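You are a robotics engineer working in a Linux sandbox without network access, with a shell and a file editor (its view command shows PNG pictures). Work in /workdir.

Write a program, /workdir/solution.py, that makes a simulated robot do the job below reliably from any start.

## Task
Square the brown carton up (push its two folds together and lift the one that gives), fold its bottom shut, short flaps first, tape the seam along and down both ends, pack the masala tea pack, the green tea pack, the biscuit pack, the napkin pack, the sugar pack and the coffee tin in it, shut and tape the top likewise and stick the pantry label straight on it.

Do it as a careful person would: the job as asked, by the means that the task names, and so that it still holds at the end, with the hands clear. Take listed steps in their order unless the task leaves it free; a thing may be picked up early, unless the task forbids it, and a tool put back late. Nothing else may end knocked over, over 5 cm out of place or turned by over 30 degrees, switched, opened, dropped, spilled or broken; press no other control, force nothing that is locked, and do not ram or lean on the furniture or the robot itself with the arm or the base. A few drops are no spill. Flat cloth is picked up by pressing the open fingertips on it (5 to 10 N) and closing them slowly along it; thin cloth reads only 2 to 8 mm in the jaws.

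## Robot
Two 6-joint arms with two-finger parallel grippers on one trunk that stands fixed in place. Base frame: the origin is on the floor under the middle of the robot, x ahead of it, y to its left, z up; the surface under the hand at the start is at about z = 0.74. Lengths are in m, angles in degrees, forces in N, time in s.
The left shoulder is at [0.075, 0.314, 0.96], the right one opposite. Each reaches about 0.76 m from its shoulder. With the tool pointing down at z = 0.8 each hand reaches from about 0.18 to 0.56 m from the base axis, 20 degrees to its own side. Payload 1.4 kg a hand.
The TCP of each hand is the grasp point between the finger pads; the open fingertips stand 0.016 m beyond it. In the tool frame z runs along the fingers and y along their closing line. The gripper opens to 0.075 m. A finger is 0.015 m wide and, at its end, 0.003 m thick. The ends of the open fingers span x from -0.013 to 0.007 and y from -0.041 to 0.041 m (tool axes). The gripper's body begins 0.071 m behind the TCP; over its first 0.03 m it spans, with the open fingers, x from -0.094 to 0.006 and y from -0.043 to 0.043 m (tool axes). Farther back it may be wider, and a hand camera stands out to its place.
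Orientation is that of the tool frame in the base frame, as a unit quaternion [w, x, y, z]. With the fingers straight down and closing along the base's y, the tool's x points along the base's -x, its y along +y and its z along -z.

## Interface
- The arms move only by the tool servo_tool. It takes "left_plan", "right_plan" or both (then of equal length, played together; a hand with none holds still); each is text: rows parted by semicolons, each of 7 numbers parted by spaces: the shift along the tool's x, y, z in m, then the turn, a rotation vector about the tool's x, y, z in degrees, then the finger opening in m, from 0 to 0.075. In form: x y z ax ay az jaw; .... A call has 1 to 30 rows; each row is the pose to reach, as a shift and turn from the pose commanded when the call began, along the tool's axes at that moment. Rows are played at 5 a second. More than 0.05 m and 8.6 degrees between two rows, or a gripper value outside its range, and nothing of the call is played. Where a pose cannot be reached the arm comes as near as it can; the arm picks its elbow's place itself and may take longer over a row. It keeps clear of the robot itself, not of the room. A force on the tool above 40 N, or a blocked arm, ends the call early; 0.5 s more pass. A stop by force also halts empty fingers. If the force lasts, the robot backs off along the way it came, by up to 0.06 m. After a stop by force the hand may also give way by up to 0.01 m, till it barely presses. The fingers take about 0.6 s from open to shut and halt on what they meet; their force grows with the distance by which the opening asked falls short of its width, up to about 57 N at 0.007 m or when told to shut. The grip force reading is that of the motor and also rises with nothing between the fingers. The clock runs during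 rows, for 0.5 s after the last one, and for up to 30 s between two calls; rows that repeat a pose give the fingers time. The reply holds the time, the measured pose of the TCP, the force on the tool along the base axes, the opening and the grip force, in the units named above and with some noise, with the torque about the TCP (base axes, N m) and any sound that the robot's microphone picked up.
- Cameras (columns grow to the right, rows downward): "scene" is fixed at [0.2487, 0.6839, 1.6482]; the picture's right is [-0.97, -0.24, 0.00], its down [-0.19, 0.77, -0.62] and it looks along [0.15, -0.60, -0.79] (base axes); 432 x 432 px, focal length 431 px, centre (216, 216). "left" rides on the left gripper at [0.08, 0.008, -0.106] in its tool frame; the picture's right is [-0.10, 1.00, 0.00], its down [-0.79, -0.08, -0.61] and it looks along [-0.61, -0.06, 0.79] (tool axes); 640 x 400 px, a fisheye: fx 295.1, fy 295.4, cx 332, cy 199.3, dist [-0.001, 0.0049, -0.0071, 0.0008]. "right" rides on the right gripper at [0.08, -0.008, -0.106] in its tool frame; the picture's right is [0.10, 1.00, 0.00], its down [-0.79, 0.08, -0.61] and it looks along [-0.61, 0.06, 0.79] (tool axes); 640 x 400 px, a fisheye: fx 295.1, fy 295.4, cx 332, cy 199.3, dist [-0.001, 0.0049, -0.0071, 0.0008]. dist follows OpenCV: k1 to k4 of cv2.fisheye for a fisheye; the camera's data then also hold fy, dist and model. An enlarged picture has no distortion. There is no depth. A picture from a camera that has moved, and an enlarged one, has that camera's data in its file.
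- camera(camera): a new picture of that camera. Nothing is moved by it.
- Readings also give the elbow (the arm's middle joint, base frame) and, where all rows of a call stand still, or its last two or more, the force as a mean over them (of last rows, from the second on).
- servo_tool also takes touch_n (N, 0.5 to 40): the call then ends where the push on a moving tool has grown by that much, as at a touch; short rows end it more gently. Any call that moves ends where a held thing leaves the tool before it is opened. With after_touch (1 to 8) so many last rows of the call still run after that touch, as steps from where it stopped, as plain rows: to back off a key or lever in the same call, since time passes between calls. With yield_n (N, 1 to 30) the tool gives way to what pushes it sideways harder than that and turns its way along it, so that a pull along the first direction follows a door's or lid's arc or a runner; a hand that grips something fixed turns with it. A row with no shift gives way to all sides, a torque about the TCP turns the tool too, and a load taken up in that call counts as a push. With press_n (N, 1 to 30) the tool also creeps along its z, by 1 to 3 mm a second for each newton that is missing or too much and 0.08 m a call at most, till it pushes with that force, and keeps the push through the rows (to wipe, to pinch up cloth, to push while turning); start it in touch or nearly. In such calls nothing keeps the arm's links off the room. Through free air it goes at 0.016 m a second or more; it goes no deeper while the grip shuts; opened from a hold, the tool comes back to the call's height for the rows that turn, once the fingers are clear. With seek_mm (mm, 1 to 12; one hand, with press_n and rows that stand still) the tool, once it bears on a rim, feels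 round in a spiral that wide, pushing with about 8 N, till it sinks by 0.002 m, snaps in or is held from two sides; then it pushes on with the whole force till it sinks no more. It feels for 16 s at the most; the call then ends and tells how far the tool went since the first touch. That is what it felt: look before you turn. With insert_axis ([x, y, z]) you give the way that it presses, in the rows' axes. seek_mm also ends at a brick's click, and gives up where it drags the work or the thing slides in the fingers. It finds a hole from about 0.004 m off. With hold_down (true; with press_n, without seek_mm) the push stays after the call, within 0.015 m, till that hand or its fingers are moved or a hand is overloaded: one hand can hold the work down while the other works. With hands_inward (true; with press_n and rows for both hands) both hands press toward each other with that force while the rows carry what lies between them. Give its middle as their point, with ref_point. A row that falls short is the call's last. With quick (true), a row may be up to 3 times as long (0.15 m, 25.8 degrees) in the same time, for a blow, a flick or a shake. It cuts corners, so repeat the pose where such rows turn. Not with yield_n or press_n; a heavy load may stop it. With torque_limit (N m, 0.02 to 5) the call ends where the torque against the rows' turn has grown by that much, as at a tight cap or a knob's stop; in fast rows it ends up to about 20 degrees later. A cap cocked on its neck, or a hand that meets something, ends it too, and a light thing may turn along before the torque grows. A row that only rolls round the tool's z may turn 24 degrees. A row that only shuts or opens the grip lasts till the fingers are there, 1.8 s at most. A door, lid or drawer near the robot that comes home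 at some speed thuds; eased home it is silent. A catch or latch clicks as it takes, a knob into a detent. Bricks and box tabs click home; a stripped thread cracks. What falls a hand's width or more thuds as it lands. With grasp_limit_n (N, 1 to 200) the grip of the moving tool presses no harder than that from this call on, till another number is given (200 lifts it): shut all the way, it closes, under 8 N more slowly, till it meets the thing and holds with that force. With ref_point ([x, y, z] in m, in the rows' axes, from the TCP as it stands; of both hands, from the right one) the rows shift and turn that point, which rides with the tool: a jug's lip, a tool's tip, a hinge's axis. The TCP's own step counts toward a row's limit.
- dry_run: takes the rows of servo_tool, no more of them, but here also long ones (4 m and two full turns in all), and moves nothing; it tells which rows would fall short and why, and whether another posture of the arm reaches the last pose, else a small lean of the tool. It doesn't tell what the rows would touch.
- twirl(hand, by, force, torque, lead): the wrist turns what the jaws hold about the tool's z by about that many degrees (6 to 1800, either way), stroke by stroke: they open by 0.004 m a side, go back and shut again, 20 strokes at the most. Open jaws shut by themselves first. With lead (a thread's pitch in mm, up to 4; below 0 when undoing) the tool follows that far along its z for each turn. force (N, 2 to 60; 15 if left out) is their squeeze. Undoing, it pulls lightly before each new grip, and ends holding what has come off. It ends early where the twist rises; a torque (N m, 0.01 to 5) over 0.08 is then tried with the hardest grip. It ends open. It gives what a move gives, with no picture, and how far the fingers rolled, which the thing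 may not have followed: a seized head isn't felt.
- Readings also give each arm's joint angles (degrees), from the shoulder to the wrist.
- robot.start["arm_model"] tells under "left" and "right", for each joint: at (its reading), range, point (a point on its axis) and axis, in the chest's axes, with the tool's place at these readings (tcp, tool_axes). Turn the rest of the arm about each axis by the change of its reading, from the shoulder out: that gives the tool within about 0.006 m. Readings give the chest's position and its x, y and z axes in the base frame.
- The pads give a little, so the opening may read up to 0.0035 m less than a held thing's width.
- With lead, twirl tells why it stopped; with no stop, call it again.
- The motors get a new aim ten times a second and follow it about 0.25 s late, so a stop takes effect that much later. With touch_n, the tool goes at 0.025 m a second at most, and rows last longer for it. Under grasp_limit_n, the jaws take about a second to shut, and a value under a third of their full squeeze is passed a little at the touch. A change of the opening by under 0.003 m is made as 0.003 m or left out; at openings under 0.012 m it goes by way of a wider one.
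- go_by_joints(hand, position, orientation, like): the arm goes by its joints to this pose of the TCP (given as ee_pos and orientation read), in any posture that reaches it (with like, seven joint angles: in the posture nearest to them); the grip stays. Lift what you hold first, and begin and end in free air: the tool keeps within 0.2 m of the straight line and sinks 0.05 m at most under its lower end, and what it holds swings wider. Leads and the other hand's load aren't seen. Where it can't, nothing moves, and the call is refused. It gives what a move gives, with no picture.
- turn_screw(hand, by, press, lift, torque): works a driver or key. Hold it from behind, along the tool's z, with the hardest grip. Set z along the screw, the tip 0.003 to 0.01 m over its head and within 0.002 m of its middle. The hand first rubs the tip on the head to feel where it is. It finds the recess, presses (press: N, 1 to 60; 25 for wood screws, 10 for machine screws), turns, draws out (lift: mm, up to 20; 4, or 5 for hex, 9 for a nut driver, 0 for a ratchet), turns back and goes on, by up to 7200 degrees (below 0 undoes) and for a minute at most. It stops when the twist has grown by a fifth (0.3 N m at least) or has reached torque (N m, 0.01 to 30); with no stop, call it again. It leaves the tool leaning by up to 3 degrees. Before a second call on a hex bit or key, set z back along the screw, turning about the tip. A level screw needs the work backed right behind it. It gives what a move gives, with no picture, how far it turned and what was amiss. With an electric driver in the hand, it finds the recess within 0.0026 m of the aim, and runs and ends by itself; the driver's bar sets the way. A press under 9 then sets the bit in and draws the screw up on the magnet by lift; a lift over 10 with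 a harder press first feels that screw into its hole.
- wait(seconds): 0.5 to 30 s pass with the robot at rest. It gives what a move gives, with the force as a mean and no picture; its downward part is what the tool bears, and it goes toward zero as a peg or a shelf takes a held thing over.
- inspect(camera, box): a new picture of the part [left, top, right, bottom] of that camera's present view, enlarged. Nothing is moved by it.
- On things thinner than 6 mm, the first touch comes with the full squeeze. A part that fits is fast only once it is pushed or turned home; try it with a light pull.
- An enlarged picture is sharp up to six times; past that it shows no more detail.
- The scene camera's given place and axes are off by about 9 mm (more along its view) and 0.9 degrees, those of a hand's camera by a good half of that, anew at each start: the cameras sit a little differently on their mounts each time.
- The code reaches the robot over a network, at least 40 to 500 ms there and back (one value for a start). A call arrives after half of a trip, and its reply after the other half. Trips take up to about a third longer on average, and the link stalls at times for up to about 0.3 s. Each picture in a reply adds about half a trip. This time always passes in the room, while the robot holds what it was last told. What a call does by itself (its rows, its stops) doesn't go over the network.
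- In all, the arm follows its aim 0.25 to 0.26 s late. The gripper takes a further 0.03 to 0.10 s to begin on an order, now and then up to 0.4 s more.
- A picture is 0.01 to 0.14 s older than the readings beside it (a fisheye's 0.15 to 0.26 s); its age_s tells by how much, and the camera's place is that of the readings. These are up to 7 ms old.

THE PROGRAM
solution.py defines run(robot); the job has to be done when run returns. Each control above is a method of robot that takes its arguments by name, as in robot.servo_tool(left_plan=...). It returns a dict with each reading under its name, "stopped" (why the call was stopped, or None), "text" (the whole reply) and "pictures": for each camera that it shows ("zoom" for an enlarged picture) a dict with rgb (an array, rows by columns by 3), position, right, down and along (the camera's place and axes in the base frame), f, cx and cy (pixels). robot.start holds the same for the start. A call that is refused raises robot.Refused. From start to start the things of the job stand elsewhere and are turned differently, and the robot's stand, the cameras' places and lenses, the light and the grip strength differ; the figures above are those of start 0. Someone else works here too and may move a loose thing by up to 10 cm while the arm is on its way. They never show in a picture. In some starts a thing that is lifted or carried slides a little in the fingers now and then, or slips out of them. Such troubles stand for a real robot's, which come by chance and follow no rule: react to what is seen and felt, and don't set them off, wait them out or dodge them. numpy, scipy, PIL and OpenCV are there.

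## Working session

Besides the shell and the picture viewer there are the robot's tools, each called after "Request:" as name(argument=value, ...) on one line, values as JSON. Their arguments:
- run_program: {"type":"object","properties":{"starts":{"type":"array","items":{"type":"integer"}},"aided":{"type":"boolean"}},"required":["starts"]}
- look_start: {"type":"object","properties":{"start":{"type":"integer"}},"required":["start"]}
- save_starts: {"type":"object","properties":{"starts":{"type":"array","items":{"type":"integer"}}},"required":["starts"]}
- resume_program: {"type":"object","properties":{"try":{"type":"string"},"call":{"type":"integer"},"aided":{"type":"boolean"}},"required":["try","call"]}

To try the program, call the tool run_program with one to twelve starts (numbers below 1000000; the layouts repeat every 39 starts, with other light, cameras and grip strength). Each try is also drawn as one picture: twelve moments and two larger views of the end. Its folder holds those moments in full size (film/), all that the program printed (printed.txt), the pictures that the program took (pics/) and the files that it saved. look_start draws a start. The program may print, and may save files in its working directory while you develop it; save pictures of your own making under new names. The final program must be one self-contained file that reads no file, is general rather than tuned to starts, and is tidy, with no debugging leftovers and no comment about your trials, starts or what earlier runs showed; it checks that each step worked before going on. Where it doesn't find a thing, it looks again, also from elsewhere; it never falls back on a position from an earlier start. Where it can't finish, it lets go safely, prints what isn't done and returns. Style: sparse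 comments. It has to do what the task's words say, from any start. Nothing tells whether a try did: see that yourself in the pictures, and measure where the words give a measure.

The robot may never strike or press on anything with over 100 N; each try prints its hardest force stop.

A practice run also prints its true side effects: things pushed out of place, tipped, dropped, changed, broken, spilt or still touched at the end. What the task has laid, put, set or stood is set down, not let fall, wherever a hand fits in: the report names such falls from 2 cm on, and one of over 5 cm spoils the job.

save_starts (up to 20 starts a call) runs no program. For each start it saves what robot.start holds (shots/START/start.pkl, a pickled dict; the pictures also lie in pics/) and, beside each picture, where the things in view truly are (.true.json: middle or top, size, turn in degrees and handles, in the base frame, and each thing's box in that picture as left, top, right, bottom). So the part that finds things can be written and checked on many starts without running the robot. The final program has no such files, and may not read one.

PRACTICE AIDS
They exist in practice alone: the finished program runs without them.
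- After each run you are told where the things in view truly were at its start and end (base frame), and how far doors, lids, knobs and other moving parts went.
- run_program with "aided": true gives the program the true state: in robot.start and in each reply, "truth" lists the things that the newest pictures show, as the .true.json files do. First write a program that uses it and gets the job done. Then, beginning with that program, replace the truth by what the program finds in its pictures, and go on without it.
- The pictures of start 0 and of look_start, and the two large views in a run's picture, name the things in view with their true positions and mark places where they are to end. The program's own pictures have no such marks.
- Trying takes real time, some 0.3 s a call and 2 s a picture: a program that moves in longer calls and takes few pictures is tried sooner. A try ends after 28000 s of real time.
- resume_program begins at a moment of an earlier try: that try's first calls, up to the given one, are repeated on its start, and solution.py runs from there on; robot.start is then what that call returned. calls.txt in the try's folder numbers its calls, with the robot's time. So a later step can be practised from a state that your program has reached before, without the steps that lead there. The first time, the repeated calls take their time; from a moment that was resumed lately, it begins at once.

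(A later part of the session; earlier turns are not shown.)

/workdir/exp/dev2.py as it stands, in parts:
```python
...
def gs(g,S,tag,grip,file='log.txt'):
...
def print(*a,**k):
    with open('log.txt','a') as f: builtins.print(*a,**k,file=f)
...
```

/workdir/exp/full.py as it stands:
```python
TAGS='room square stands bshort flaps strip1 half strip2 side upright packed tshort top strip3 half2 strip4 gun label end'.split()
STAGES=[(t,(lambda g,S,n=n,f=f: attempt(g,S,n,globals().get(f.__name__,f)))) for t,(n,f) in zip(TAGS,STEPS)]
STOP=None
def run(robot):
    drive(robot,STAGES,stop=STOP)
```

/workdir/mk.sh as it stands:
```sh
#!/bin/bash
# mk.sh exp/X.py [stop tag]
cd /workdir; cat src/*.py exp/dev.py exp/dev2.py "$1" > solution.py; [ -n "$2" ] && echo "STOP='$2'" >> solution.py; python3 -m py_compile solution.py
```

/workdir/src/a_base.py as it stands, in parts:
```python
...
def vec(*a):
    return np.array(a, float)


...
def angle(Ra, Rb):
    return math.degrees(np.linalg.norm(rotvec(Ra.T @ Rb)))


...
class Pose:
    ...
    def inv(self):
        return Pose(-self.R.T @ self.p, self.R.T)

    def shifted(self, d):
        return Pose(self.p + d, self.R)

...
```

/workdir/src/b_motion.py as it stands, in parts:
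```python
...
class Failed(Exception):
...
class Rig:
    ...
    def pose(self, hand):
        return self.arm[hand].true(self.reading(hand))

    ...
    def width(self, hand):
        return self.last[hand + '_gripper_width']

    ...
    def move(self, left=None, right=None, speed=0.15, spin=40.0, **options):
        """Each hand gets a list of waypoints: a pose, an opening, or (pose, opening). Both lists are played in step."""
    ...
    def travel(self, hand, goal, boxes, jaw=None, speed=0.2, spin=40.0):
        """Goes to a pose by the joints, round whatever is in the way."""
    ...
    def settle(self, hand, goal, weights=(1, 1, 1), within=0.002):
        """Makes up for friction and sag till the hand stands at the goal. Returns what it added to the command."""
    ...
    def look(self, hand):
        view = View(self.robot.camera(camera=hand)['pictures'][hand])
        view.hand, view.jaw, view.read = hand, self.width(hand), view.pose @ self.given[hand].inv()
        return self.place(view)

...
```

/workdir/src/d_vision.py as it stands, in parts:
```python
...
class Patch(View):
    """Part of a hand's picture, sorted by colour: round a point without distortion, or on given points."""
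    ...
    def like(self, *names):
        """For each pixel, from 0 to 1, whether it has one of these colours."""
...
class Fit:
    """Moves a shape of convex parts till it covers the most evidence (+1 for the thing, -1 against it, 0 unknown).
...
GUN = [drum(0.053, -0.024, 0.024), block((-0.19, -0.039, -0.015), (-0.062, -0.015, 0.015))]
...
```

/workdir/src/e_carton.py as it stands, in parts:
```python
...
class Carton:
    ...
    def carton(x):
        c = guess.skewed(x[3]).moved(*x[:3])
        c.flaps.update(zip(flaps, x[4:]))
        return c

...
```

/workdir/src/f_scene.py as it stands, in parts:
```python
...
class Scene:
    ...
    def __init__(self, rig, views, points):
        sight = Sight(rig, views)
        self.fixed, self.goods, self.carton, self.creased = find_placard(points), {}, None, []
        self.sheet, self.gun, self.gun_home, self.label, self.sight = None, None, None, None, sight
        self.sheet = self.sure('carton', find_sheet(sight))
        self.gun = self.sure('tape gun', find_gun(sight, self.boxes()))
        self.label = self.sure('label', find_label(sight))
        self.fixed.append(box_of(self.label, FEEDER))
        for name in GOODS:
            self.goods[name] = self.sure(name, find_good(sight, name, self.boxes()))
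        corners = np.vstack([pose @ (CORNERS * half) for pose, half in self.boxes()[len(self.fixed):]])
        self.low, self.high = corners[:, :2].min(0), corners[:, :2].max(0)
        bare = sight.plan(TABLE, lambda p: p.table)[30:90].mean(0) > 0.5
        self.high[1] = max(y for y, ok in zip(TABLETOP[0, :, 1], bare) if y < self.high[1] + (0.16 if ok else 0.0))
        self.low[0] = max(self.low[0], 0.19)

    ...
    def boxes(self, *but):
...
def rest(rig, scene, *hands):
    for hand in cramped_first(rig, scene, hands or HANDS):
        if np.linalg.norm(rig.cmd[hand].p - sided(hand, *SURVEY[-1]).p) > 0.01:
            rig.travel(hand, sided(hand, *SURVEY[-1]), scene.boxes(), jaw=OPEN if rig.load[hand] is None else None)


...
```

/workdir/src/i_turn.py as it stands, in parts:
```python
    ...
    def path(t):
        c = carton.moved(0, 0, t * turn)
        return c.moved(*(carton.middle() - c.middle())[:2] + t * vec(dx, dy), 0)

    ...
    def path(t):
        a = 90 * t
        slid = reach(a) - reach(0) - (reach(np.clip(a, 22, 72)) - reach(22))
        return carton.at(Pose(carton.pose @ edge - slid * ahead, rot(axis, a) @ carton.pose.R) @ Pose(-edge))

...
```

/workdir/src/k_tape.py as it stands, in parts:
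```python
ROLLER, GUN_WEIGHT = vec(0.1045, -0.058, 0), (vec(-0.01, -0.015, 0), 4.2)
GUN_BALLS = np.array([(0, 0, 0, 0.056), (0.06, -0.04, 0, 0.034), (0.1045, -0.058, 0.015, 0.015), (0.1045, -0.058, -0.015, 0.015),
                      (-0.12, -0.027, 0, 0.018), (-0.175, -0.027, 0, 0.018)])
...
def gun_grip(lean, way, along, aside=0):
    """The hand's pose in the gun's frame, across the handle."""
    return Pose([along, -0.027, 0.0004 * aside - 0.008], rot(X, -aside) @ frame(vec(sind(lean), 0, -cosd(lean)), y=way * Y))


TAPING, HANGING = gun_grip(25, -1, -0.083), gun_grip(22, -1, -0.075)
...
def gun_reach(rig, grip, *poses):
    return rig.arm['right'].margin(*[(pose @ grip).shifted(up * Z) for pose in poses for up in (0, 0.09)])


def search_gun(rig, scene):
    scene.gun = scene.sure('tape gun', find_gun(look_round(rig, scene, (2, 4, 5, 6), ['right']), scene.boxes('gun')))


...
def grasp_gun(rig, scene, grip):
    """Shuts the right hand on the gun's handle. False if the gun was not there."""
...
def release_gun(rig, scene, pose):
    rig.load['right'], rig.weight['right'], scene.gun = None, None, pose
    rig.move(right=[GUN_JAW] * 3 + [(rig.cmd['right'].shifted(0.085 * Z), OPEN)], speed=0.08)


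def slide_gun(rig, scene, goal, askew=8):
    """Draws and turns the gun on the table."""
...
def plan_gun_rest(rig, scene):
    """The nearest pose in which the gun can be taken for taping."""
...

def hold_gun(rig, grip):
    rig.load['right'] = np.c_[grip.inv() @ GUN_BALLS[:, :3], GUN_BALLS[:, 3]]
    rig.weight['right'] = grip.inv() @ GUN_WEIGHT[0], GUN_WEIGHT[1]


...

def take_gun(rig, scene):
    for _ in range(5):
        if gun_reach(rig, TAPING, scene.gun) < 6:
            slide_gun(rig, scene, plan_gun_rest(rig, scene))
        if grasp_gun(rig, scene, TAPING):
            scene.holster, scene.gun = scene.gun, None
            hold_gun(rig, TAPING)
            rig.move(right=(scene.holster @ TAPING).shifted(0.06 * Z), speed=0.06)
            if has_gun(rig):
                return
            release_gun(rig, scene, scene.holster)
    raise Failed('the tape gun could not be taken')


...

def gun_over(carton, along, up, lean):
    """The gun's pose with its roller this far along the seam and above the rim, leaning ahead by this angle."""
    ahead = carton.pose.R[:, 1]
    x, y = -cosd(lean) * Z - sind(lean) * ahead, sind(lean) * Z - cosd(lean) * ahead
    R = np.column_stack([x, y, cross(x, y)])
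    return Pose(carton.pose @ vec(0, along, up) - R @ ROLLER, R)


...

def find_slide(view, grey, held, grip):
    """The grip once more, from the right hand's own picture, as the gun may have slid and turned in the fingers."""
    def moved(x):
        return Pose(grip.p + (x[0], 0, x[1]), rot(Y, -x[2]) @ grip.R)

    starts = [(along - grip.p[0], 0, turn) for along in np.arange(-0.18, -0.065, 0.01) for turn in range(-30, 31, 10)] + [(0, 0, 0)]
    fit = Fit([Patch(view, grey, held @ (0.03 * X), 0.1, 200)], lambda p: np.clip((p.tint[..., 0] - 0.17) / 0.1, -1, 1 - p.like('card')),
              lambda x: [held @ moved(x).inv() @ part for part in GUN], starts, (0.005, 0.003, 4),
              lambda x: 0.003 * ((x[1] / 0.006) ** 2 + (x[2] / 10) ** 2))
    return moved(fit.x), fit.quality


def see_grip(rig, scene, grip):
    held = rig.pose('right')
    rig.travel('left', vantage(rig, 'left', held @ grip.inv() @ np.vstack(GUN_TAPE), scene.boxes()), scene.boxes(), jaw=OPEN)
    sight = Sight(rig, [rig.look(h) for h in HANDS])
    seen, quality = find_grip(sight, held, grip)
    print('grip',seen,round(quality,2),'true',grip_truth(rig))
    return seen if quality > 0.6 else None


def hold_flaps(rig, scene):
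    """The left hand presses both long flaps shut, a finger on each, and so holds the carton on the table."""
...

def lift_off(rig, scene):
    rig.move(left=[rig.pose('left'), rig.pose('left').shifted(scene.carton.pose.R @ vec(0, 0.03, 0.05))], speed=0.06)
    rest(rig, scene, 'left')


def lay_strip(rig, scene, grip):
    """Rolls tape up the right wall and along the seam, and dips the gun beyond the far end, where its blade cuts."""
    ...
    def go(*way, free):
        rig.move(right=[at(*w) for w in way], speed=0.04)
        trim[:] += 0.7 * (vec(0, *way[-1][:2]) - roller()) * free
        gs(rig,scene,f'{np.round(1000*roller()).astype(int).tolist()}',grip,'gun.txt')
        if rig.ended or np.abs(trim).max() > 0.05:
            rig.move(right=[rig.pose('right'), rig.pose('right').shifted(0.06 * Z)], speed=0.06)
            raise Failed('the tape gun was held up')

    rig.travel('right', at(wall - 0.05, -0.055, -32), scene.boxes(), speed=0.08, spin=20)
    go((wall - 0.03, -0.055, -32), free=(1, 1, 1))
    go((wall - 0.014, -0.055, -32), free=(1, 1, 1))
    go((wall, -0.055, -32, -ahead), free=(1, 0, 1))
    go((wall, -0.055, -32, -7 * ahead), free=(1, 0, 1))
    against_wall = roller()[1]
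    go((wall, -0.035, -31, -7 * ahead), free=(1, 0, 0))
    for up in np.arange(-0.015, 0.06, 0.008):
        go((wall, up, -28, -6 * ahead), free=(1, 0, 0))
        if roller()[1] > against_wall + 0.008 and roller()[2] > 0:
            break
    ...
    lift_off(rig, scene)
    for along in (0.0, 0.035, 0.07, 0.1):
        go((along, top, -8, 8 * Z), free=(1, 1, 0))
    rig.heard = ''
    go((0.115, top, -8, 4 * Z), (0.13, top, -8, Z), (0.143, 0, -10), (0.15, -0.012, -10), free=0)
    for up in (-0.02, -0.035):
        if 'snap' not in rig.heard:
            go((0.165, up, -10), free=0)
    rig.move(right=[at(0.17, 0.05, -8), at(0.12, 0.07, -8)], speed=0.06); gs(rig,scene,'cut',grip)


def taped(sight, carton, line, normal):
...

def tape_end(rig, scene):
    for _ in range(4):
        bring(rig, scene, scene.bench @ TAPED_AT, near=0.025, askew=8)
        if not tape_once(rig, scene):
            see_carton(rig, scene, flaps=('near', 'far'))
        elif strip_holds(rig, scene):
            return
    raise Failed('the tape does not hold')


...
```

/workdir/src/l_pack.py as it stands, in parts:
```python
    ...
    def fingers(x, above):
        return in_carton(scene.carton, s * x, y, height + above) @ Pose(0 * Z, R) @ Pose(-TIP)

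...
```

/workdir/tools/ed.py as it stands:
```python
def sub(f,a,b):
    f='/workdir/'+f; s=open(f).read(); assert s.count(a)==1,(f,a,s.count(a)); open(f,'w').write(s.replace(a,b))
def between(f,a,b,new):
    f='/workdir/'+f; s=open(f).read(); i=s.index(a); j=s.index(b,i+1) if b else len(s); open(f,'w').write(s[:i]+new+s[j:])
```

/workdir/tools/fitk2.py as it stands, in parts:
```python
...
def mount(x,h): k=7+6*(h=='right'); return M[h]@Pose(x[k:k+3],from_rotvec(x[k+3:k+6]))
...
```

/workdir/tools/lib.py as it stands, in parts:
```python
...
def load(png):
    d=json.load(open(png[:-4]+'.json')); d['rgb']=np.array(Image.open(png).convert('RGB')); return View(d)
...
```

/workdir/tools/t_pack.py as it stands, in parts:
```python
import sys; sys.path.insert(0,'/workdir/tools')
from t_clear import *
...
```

```bash
cd /workdir && cat > /tmp/e.py <<'EOF'
import sys; sys.path.insert(0,'/workdir/tools')
from ed import *
between('src/k_tape.py',"def find_slide(","def see_grip(","")
between('src/k_tape.py',"def hold_gun(","def gun_over(",'''def hold_gun(rig, scene, grip):
    scene.grip = grip
    rig.load['right'] = np.c_[grip.inv() @ GUN_BALLS[:, :3], GUN_BALLS[:, 3]]
    rig.weight['right'] = grip.inv() @ GUN_WEIGHT[0], GUN_WEIGHT[1]


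def has_gun(rig):
    return rig.width('right') > 0.017


def watch_gun(rig, scene, slide=0.007):
    """Looks from the right hand how the gun lies in the fingers. False if it has slid or turned in them."""
    view, old = rig.look('right'), scene.grip
    held = view.pose @ rig.mount['right'].inv()

    def grip(x):
        return gun_grip(x[0], -1, x[1]).shifted(x[2] * Z)

    fit = Fit([Patch(view, rig.grey['right'], held @ (0.03 * X), 0.1, 200)], lambda p: np.clip((p.tint[..., 0] - 0.17) / 0.1, -1, 1 - p.like('card')),
              lambda x: [held @ grip(x).inv() @ part for part in GUN], list(itertools.product(range(-8, 53, 10), np.arange(-0.18, -0.065, 0.01), [0])),
              (4, 0.005, 0.003), lambda x: 0.003 * (((x[0] - 22) / 10) ** 2 + (x[2] / 0.006) ** 2))
    if fit.quality > 0.6:
        hold_gun(rig, scene, grip(fit.x))
    print('watch',np.round(fit.x*(1,1000,1000)),round(fit.quality,2))
    return has_gun(rig) and abs(scene.grip.p[0] - old.p[0]) < slide and angle(scene.grip.R, old.R) < 10


def take_gun(rig, scene):
    for _ in range(5):
        if gun_reach(rig, TAPING, scene.gun) < 6:
            slide_gun(rig, scene, plan_gun_rest(rig, scene))
        if grasp_gun(rig, scene, TAPING):
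            scene.holster, scene.gun = scene.gun, None
            hold_gun(rig, scene, TAPING)
            rig.move(right=(scene.holster @ TAPING).shifted(0.06 * Z), speed=0.06)
            if has_gun(rig):
                return
            release_gun(rig, scene, scene.holster)
    raise Failed('the tape gun could not be taken')


def put_gun(rig, scene):
    watch_gun(rig, scene)
    for _ in range(3):
        if has_gun(rig):
            rig.travel('right', (scene.holster @ scene.grip).shifted(0.06 * Z), scene.boxes(), speed=0.08, spin=20)
        if not has_gun(rig):
            release_gun(rig, scene, None)
            return search_gun(rig, scene)
        if watch_gun(rig, scene, 0.015):
            break
    at = scene.holster @ Pose(scene.grip.p, HANGING.R)
    rig.move(right=at.shifted(0.015 * Z), speed=0.05, spin=20)
    trim = rig.settle('right', at.shifted(0.015 * Z), within=0.004)
    rig.weight['right'] = None
    rig.move(right=[at.shifted(trim * (1, 1, 0) + up * Z) for up in (0.025, 0.012, 0.002)], speed=0.04); gs(rig,scene,'down',at)
    release_gun(rig, scene, scene.holster)


''')
sub('src/k_tape.py',"""def see_grip(rig, scene, grip):
    held = rig.pose('right')
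""","""def see_grip(rig, scene):
    held, grip = rig.pose('right'), scene.grip
""")
sub('src/k_tape.py',"""def lift_off(rig, scene):
    rig.move(left=[rig.pose('left'), rig.pose('left').shifted(scene.carton.pose.R @ vec(0, 0.03, 0.05))], speed=0.06)
    rest(rig, scene, 'left')
""","""def lift_off(rig, scene):
    if np.linalg.norm(rig.pose('left').p - scene.carton.pose.p) < 0.13:
        rig.move(left=[rig.pose('left'), rig.pose('left').shifted(scene.carton.pose.R @ vec(0, 0.03, 0.05))], speed=0.06)
        rest(rig, scene, 'left')
""")
sub('src/k_tape.py',"""    go((wall - 0.03, -0.055, -32), free=(1, 1, 1))
""","""    if not watch_gun(rig, scene):
        return False
    go((wall - 0.03, -0.055, -32), free=(1, 1, 1))
""")
sub('src/k_tape.py',"""speed=0.06); gs(rig,scene,'cut',grip)
""","""speed=0.06); gs(rig,scene,'cut',grip)
    return True
""")
between('src/k_tape.py',"    take_gun(rig, scene)\n    grip = None","def tape_end(",'''    take_gun(rig, scene)
    try:
        rig.travel('right', gun_over(scene.carton, -0.23, 0.03, -25) @ HANGING, scene.boxes(), speed=0.08, spin=20); gs(rig,scene,'shown',HANGING)
        grip = watch_gun(rig, scene, 0.022) and see_grip(rig, scene)
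        return grip and hold_flaps(rig, scene) and lay_strip(rig, scene, grip)
    finally:
        lift_off(rig, scene)
        put_gun(rig, scene)


''')
sub('src/f_scene.py',"""        self.sheet, self.gun, self.gun_home, self.label, self.sight = None, None, None, None, sight
""","""        self.sheet, self.label, self.sight = None, None, sight
        self.gun, self.gun_home, self.holster, self.grip = None, None, None, None
""")
EOF
python3 /tmp/e.py; sed -n '/^def find_grip/,/^def hold_flaps/p' src/k_tape.py | grep -n "spread\|starts\|for a in"; cat src/l_pack.py
```

```text
11:    spread = vec(0.012, 0.003, 0.006, 2, 8, 2)
13:              [vec(0, 0, 0, 0, a, 0) for a in (-10, 0, 10)], spread / 2, lambda x: 0.002 * np.sum((x / spread) ** 2))


FLOOR, INSIDE = 0.008, 0.085
# Two rows of three; the first two of a row are pushed to the long walls. Each is let down at x, y and slid to the right.
SLOTS = {'masala tea pack': (0.022, -0.074, 0.011), 'green tea pack': (-0.022, -0.074, 0.011), 'biscuit pack': (0, -0.074, 0.011),
         'napkin pack': (0.022, 0.034, 0), 'sugar pack': (-0.022, 0.019, 0), TIN: (-0.003, 0.012, 0)}


def in_carton(carton, x, y, height):
    """A frame over the carton's floor, leaning so that the wrist of a hand on it stays clear of the flaps."""
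    lean = 260 * (x + 0.018 * (y > 0))
    return carton.pose @ Pose(vec(x, y, FLOOR + height - carton.depth), rot(Z, -90) @ rot(X, lean))


def lower_into(rig, over, at, dodges):
    """Goes down from one pose to the other, a little aside if something is met. Returns the trim that got it there."""
    trim = rig.settle('left', over)
    for dodge in dodges:
        for t in (0.42, 0.7, 1):
            rig.move(left=over.toward(at, t).shifted(trim + dodge), speed=0.05)
            if rig.ended or rig.pose('left').p[2] > over.toward(at, t).p[2] + 0.009:
                break
        else:
            rp(rig,f'low {(rig.pose("left").p-at.p).round(3)}')
            return trim + dodge
        snap(rig); rp(rig,f'BLOCKED {t} {(rig.pose("left").p-over.toward(at,t).p).round(3)}')
        rig.move(left=[over.shifted(trim + dodge), over.shifted(trim)], speed=0.08)
    return None


def entry_of(carton, pose):
    """The same pose, raised to where the fingers are between the standing flaps."""
    return Pose([*pose.p[:2], carton.pose.p[2] + 0.05], pose.R)


def push_aside(rig, scene, name):
    """The shut fingertips go down beside a good and push it to its wall. True if they got there."""
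    x, y, _ = SLOTS[name]
    (_, width, height), s, across = GOODS[name][1], math.copysign(1, x), scene.carton.pose.R[:, 0]
    y, R = (-0.08, leaned(9 * s, 40)) if y < 0 else (0.008, leaned(0, -1))

    def fingers(x, above):
        return in_carton(scene.carton, s * x, y, height + above) @ Pose(0 * Z, R) @ Pose(-TIP)

    over, end, done = fingers(-0.02, 0.016), fingers(INSIDE - width + 0.003, -0.015), False
    if rig.cmd['left'].p[2] > scene.carton.pose.p[2] + 0.03:
        rig.travel('left', entry_of(scene.carton, fingers(0, 0)), scene.boxes(), jaw=0.0)
    rig.move(left=[(over, 0.0), over], speed=0.08)
    trim = lower_into(rig, over, fingers(-0.02, -0.015), [k * across for k in (0, -0.006 * s, 0.006 * s)])
    if trim is not None:
        rig.move(left=end.shifted(trim), speed=0.04); rp(rig,f'pushed {(rig.pose("left").p-end.p).round(3)} {good_in(rig,scene,name)}')
        done = s * (end.p - rig.pose('left').p) @ across < 0.014
        rig.move(left=fingers(0.015, -0.012).shifted(trim), speed=0.08)
    rig.move(left=[fingers(0, 0.016), entry_of(scene.carton, fingers(0, 0))], speed=0.08)
    return done


def stow(rig, scene, name, grip):
    """Takes a good down the middle of the carton and sets it in its slot. False if it is still outside."""
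    x, y, slide = SLOTS[name]
    (across, along, _), (_, width, height) = scene.carton.pose.R.T, GOODS[name][1]
    slot = in_carton(scene.carton, x, y, height / 2 + 0.002)
    at = slot.shifted(abs(slot.R[2, 1]) * width / 2 * Z) @ grip
    over, entry = at.shifted(0.046 * Z), entry_of(scene.carton, in_carton(scene.carton, 0, y + 0.004 * (y < 0), 0) @ grip)
    rig.travel('left', entry, scene.boxes(name), speed=0.12, spin=30)
    if not holding(rig, 'left', name):
        let_go(rig, 'left', OPEN)
        return not look_for(rig, scene, name)
    rig.move(left=[over.shifted(0.012 * Z - 0.2 * x * across), over], speed=0.08)
    trim = lower_into(rig, over, at, [0 * Z, 0.008 * along, 0.008 * across, -0.008 * across, -0.008 * along, 0.016 * along])
    if trim is None and holding(rig, 'left', name):
        rig.move(left=entry, speed=0.08)
        put(rig, scene, name, 'left', grip, scene.goods[name])
        return False
    if trim is not None:
        rig.move(left=[at.shifted(trim - slide * along + up * Z) for up in (0.002, -0.002)], speed=0.04); rp(rig,f'set {(rig.pose("left").p-at.p).round(3)} {good_in(rig,scene,name)}')
    let_go(rig, 'left', opening(name, 0.004))
    rig.move(left=[over.shifted(-slide / 2 * along)] + [entry] * (abs(x) < 0.01), speed=0.08)
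    return True


def restage(rig, scene, name):
    """Moves a good to where the left hand can take it in the way that its slot asks for."""
    boxes = scene.boxes(name)
    spots = (s for spacing in (0.03, 0.016) for s in free_spots(scene, name, [(scene.carton.pose, vec(0.11, 0.15, 0))], spacing)
             if packing_way(rig, name, s, boxes))
    if plan := plan_carry(rig, scene, name, spots, ['left']):
        if grip := pick(rig, scene, name, *plan[:2]):
            put(rig, scene, name, plan[0], grip, plan[2])
    elif plan := plan_drag(rig, scene, name):
        drag(rig, scene, name, *plan)
    return plan is not None


def pack_good(rig, scene, name):
    for _ in range(8):
        bring(rig, scene, scene.stowage @ flat((0, 0.005, -3), 0), near=0.02, askew=5)
        way = packing_way(rig, name, scene.goods[name], scene.boxes(name))
        if way is None:
            if not restage(rig, scene, name):
                raise Failed(f'the {name} is out of reach')
        elif grip := pick(rig, scene, name, 'left', way):
            if stow(rig, scene, name, grip):
                return
            see_carton(rig, scene)
    raise Failed(f'the {name} could not be packed')


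def pack(rig, scene):
    for name in [name for name in SLOTS if name in scene.goods]:
        pack_good(rig, scene, name)
        del scene.goods[name]
        for _ in range(3):
            placed = abs(SLOTS[name][0]) < 0.01 or push_aside(rig, scene, name)
            see_carton(rig, scene)
            if placed:
                break
```

```bash
cd /workdir && cat > /tmp/e.py <<'EOF'
import sys; sys.path.insert(0,'/workdir/tools')
from ed import *
sub('src/k_tape.py',"Pose(scene.grip.p, HANGING.R)","Pose(scene.grip.p, min(scene.grip.R, HANGING.R, key=lambda R: R[0, 2]))")
EOF
python3 /tmp/e.py; ./mk.sh exp/full.py; (python3 tools/t_clear.py 2>&1 | tail -4)
```

```text
35 0s [sheet [ 0.36 -0.06] 0] mas:l0/0 bis:DRAGl0.09 bis:l0/12 
36 0s gre:l0/0 mas:l0/0 [sheet [0.38 0.03] 0] bis:DRAGr0.19 bis:r0/0 bis:l0/0 
37 0s [sheet [0.36 0.01] 0] gre:l0/0 sug:r0/12 sug:l0/0 bis:DRAGr0.15 bis:r0/0 bis:l0/0 
38 0s [sheet [ 0.36 -0.03] 0] mas:l0/0 nap:l0/0 cof:l0/0 bis:DRAGr0.12 bis:r0/0 bis:l0/0 
```

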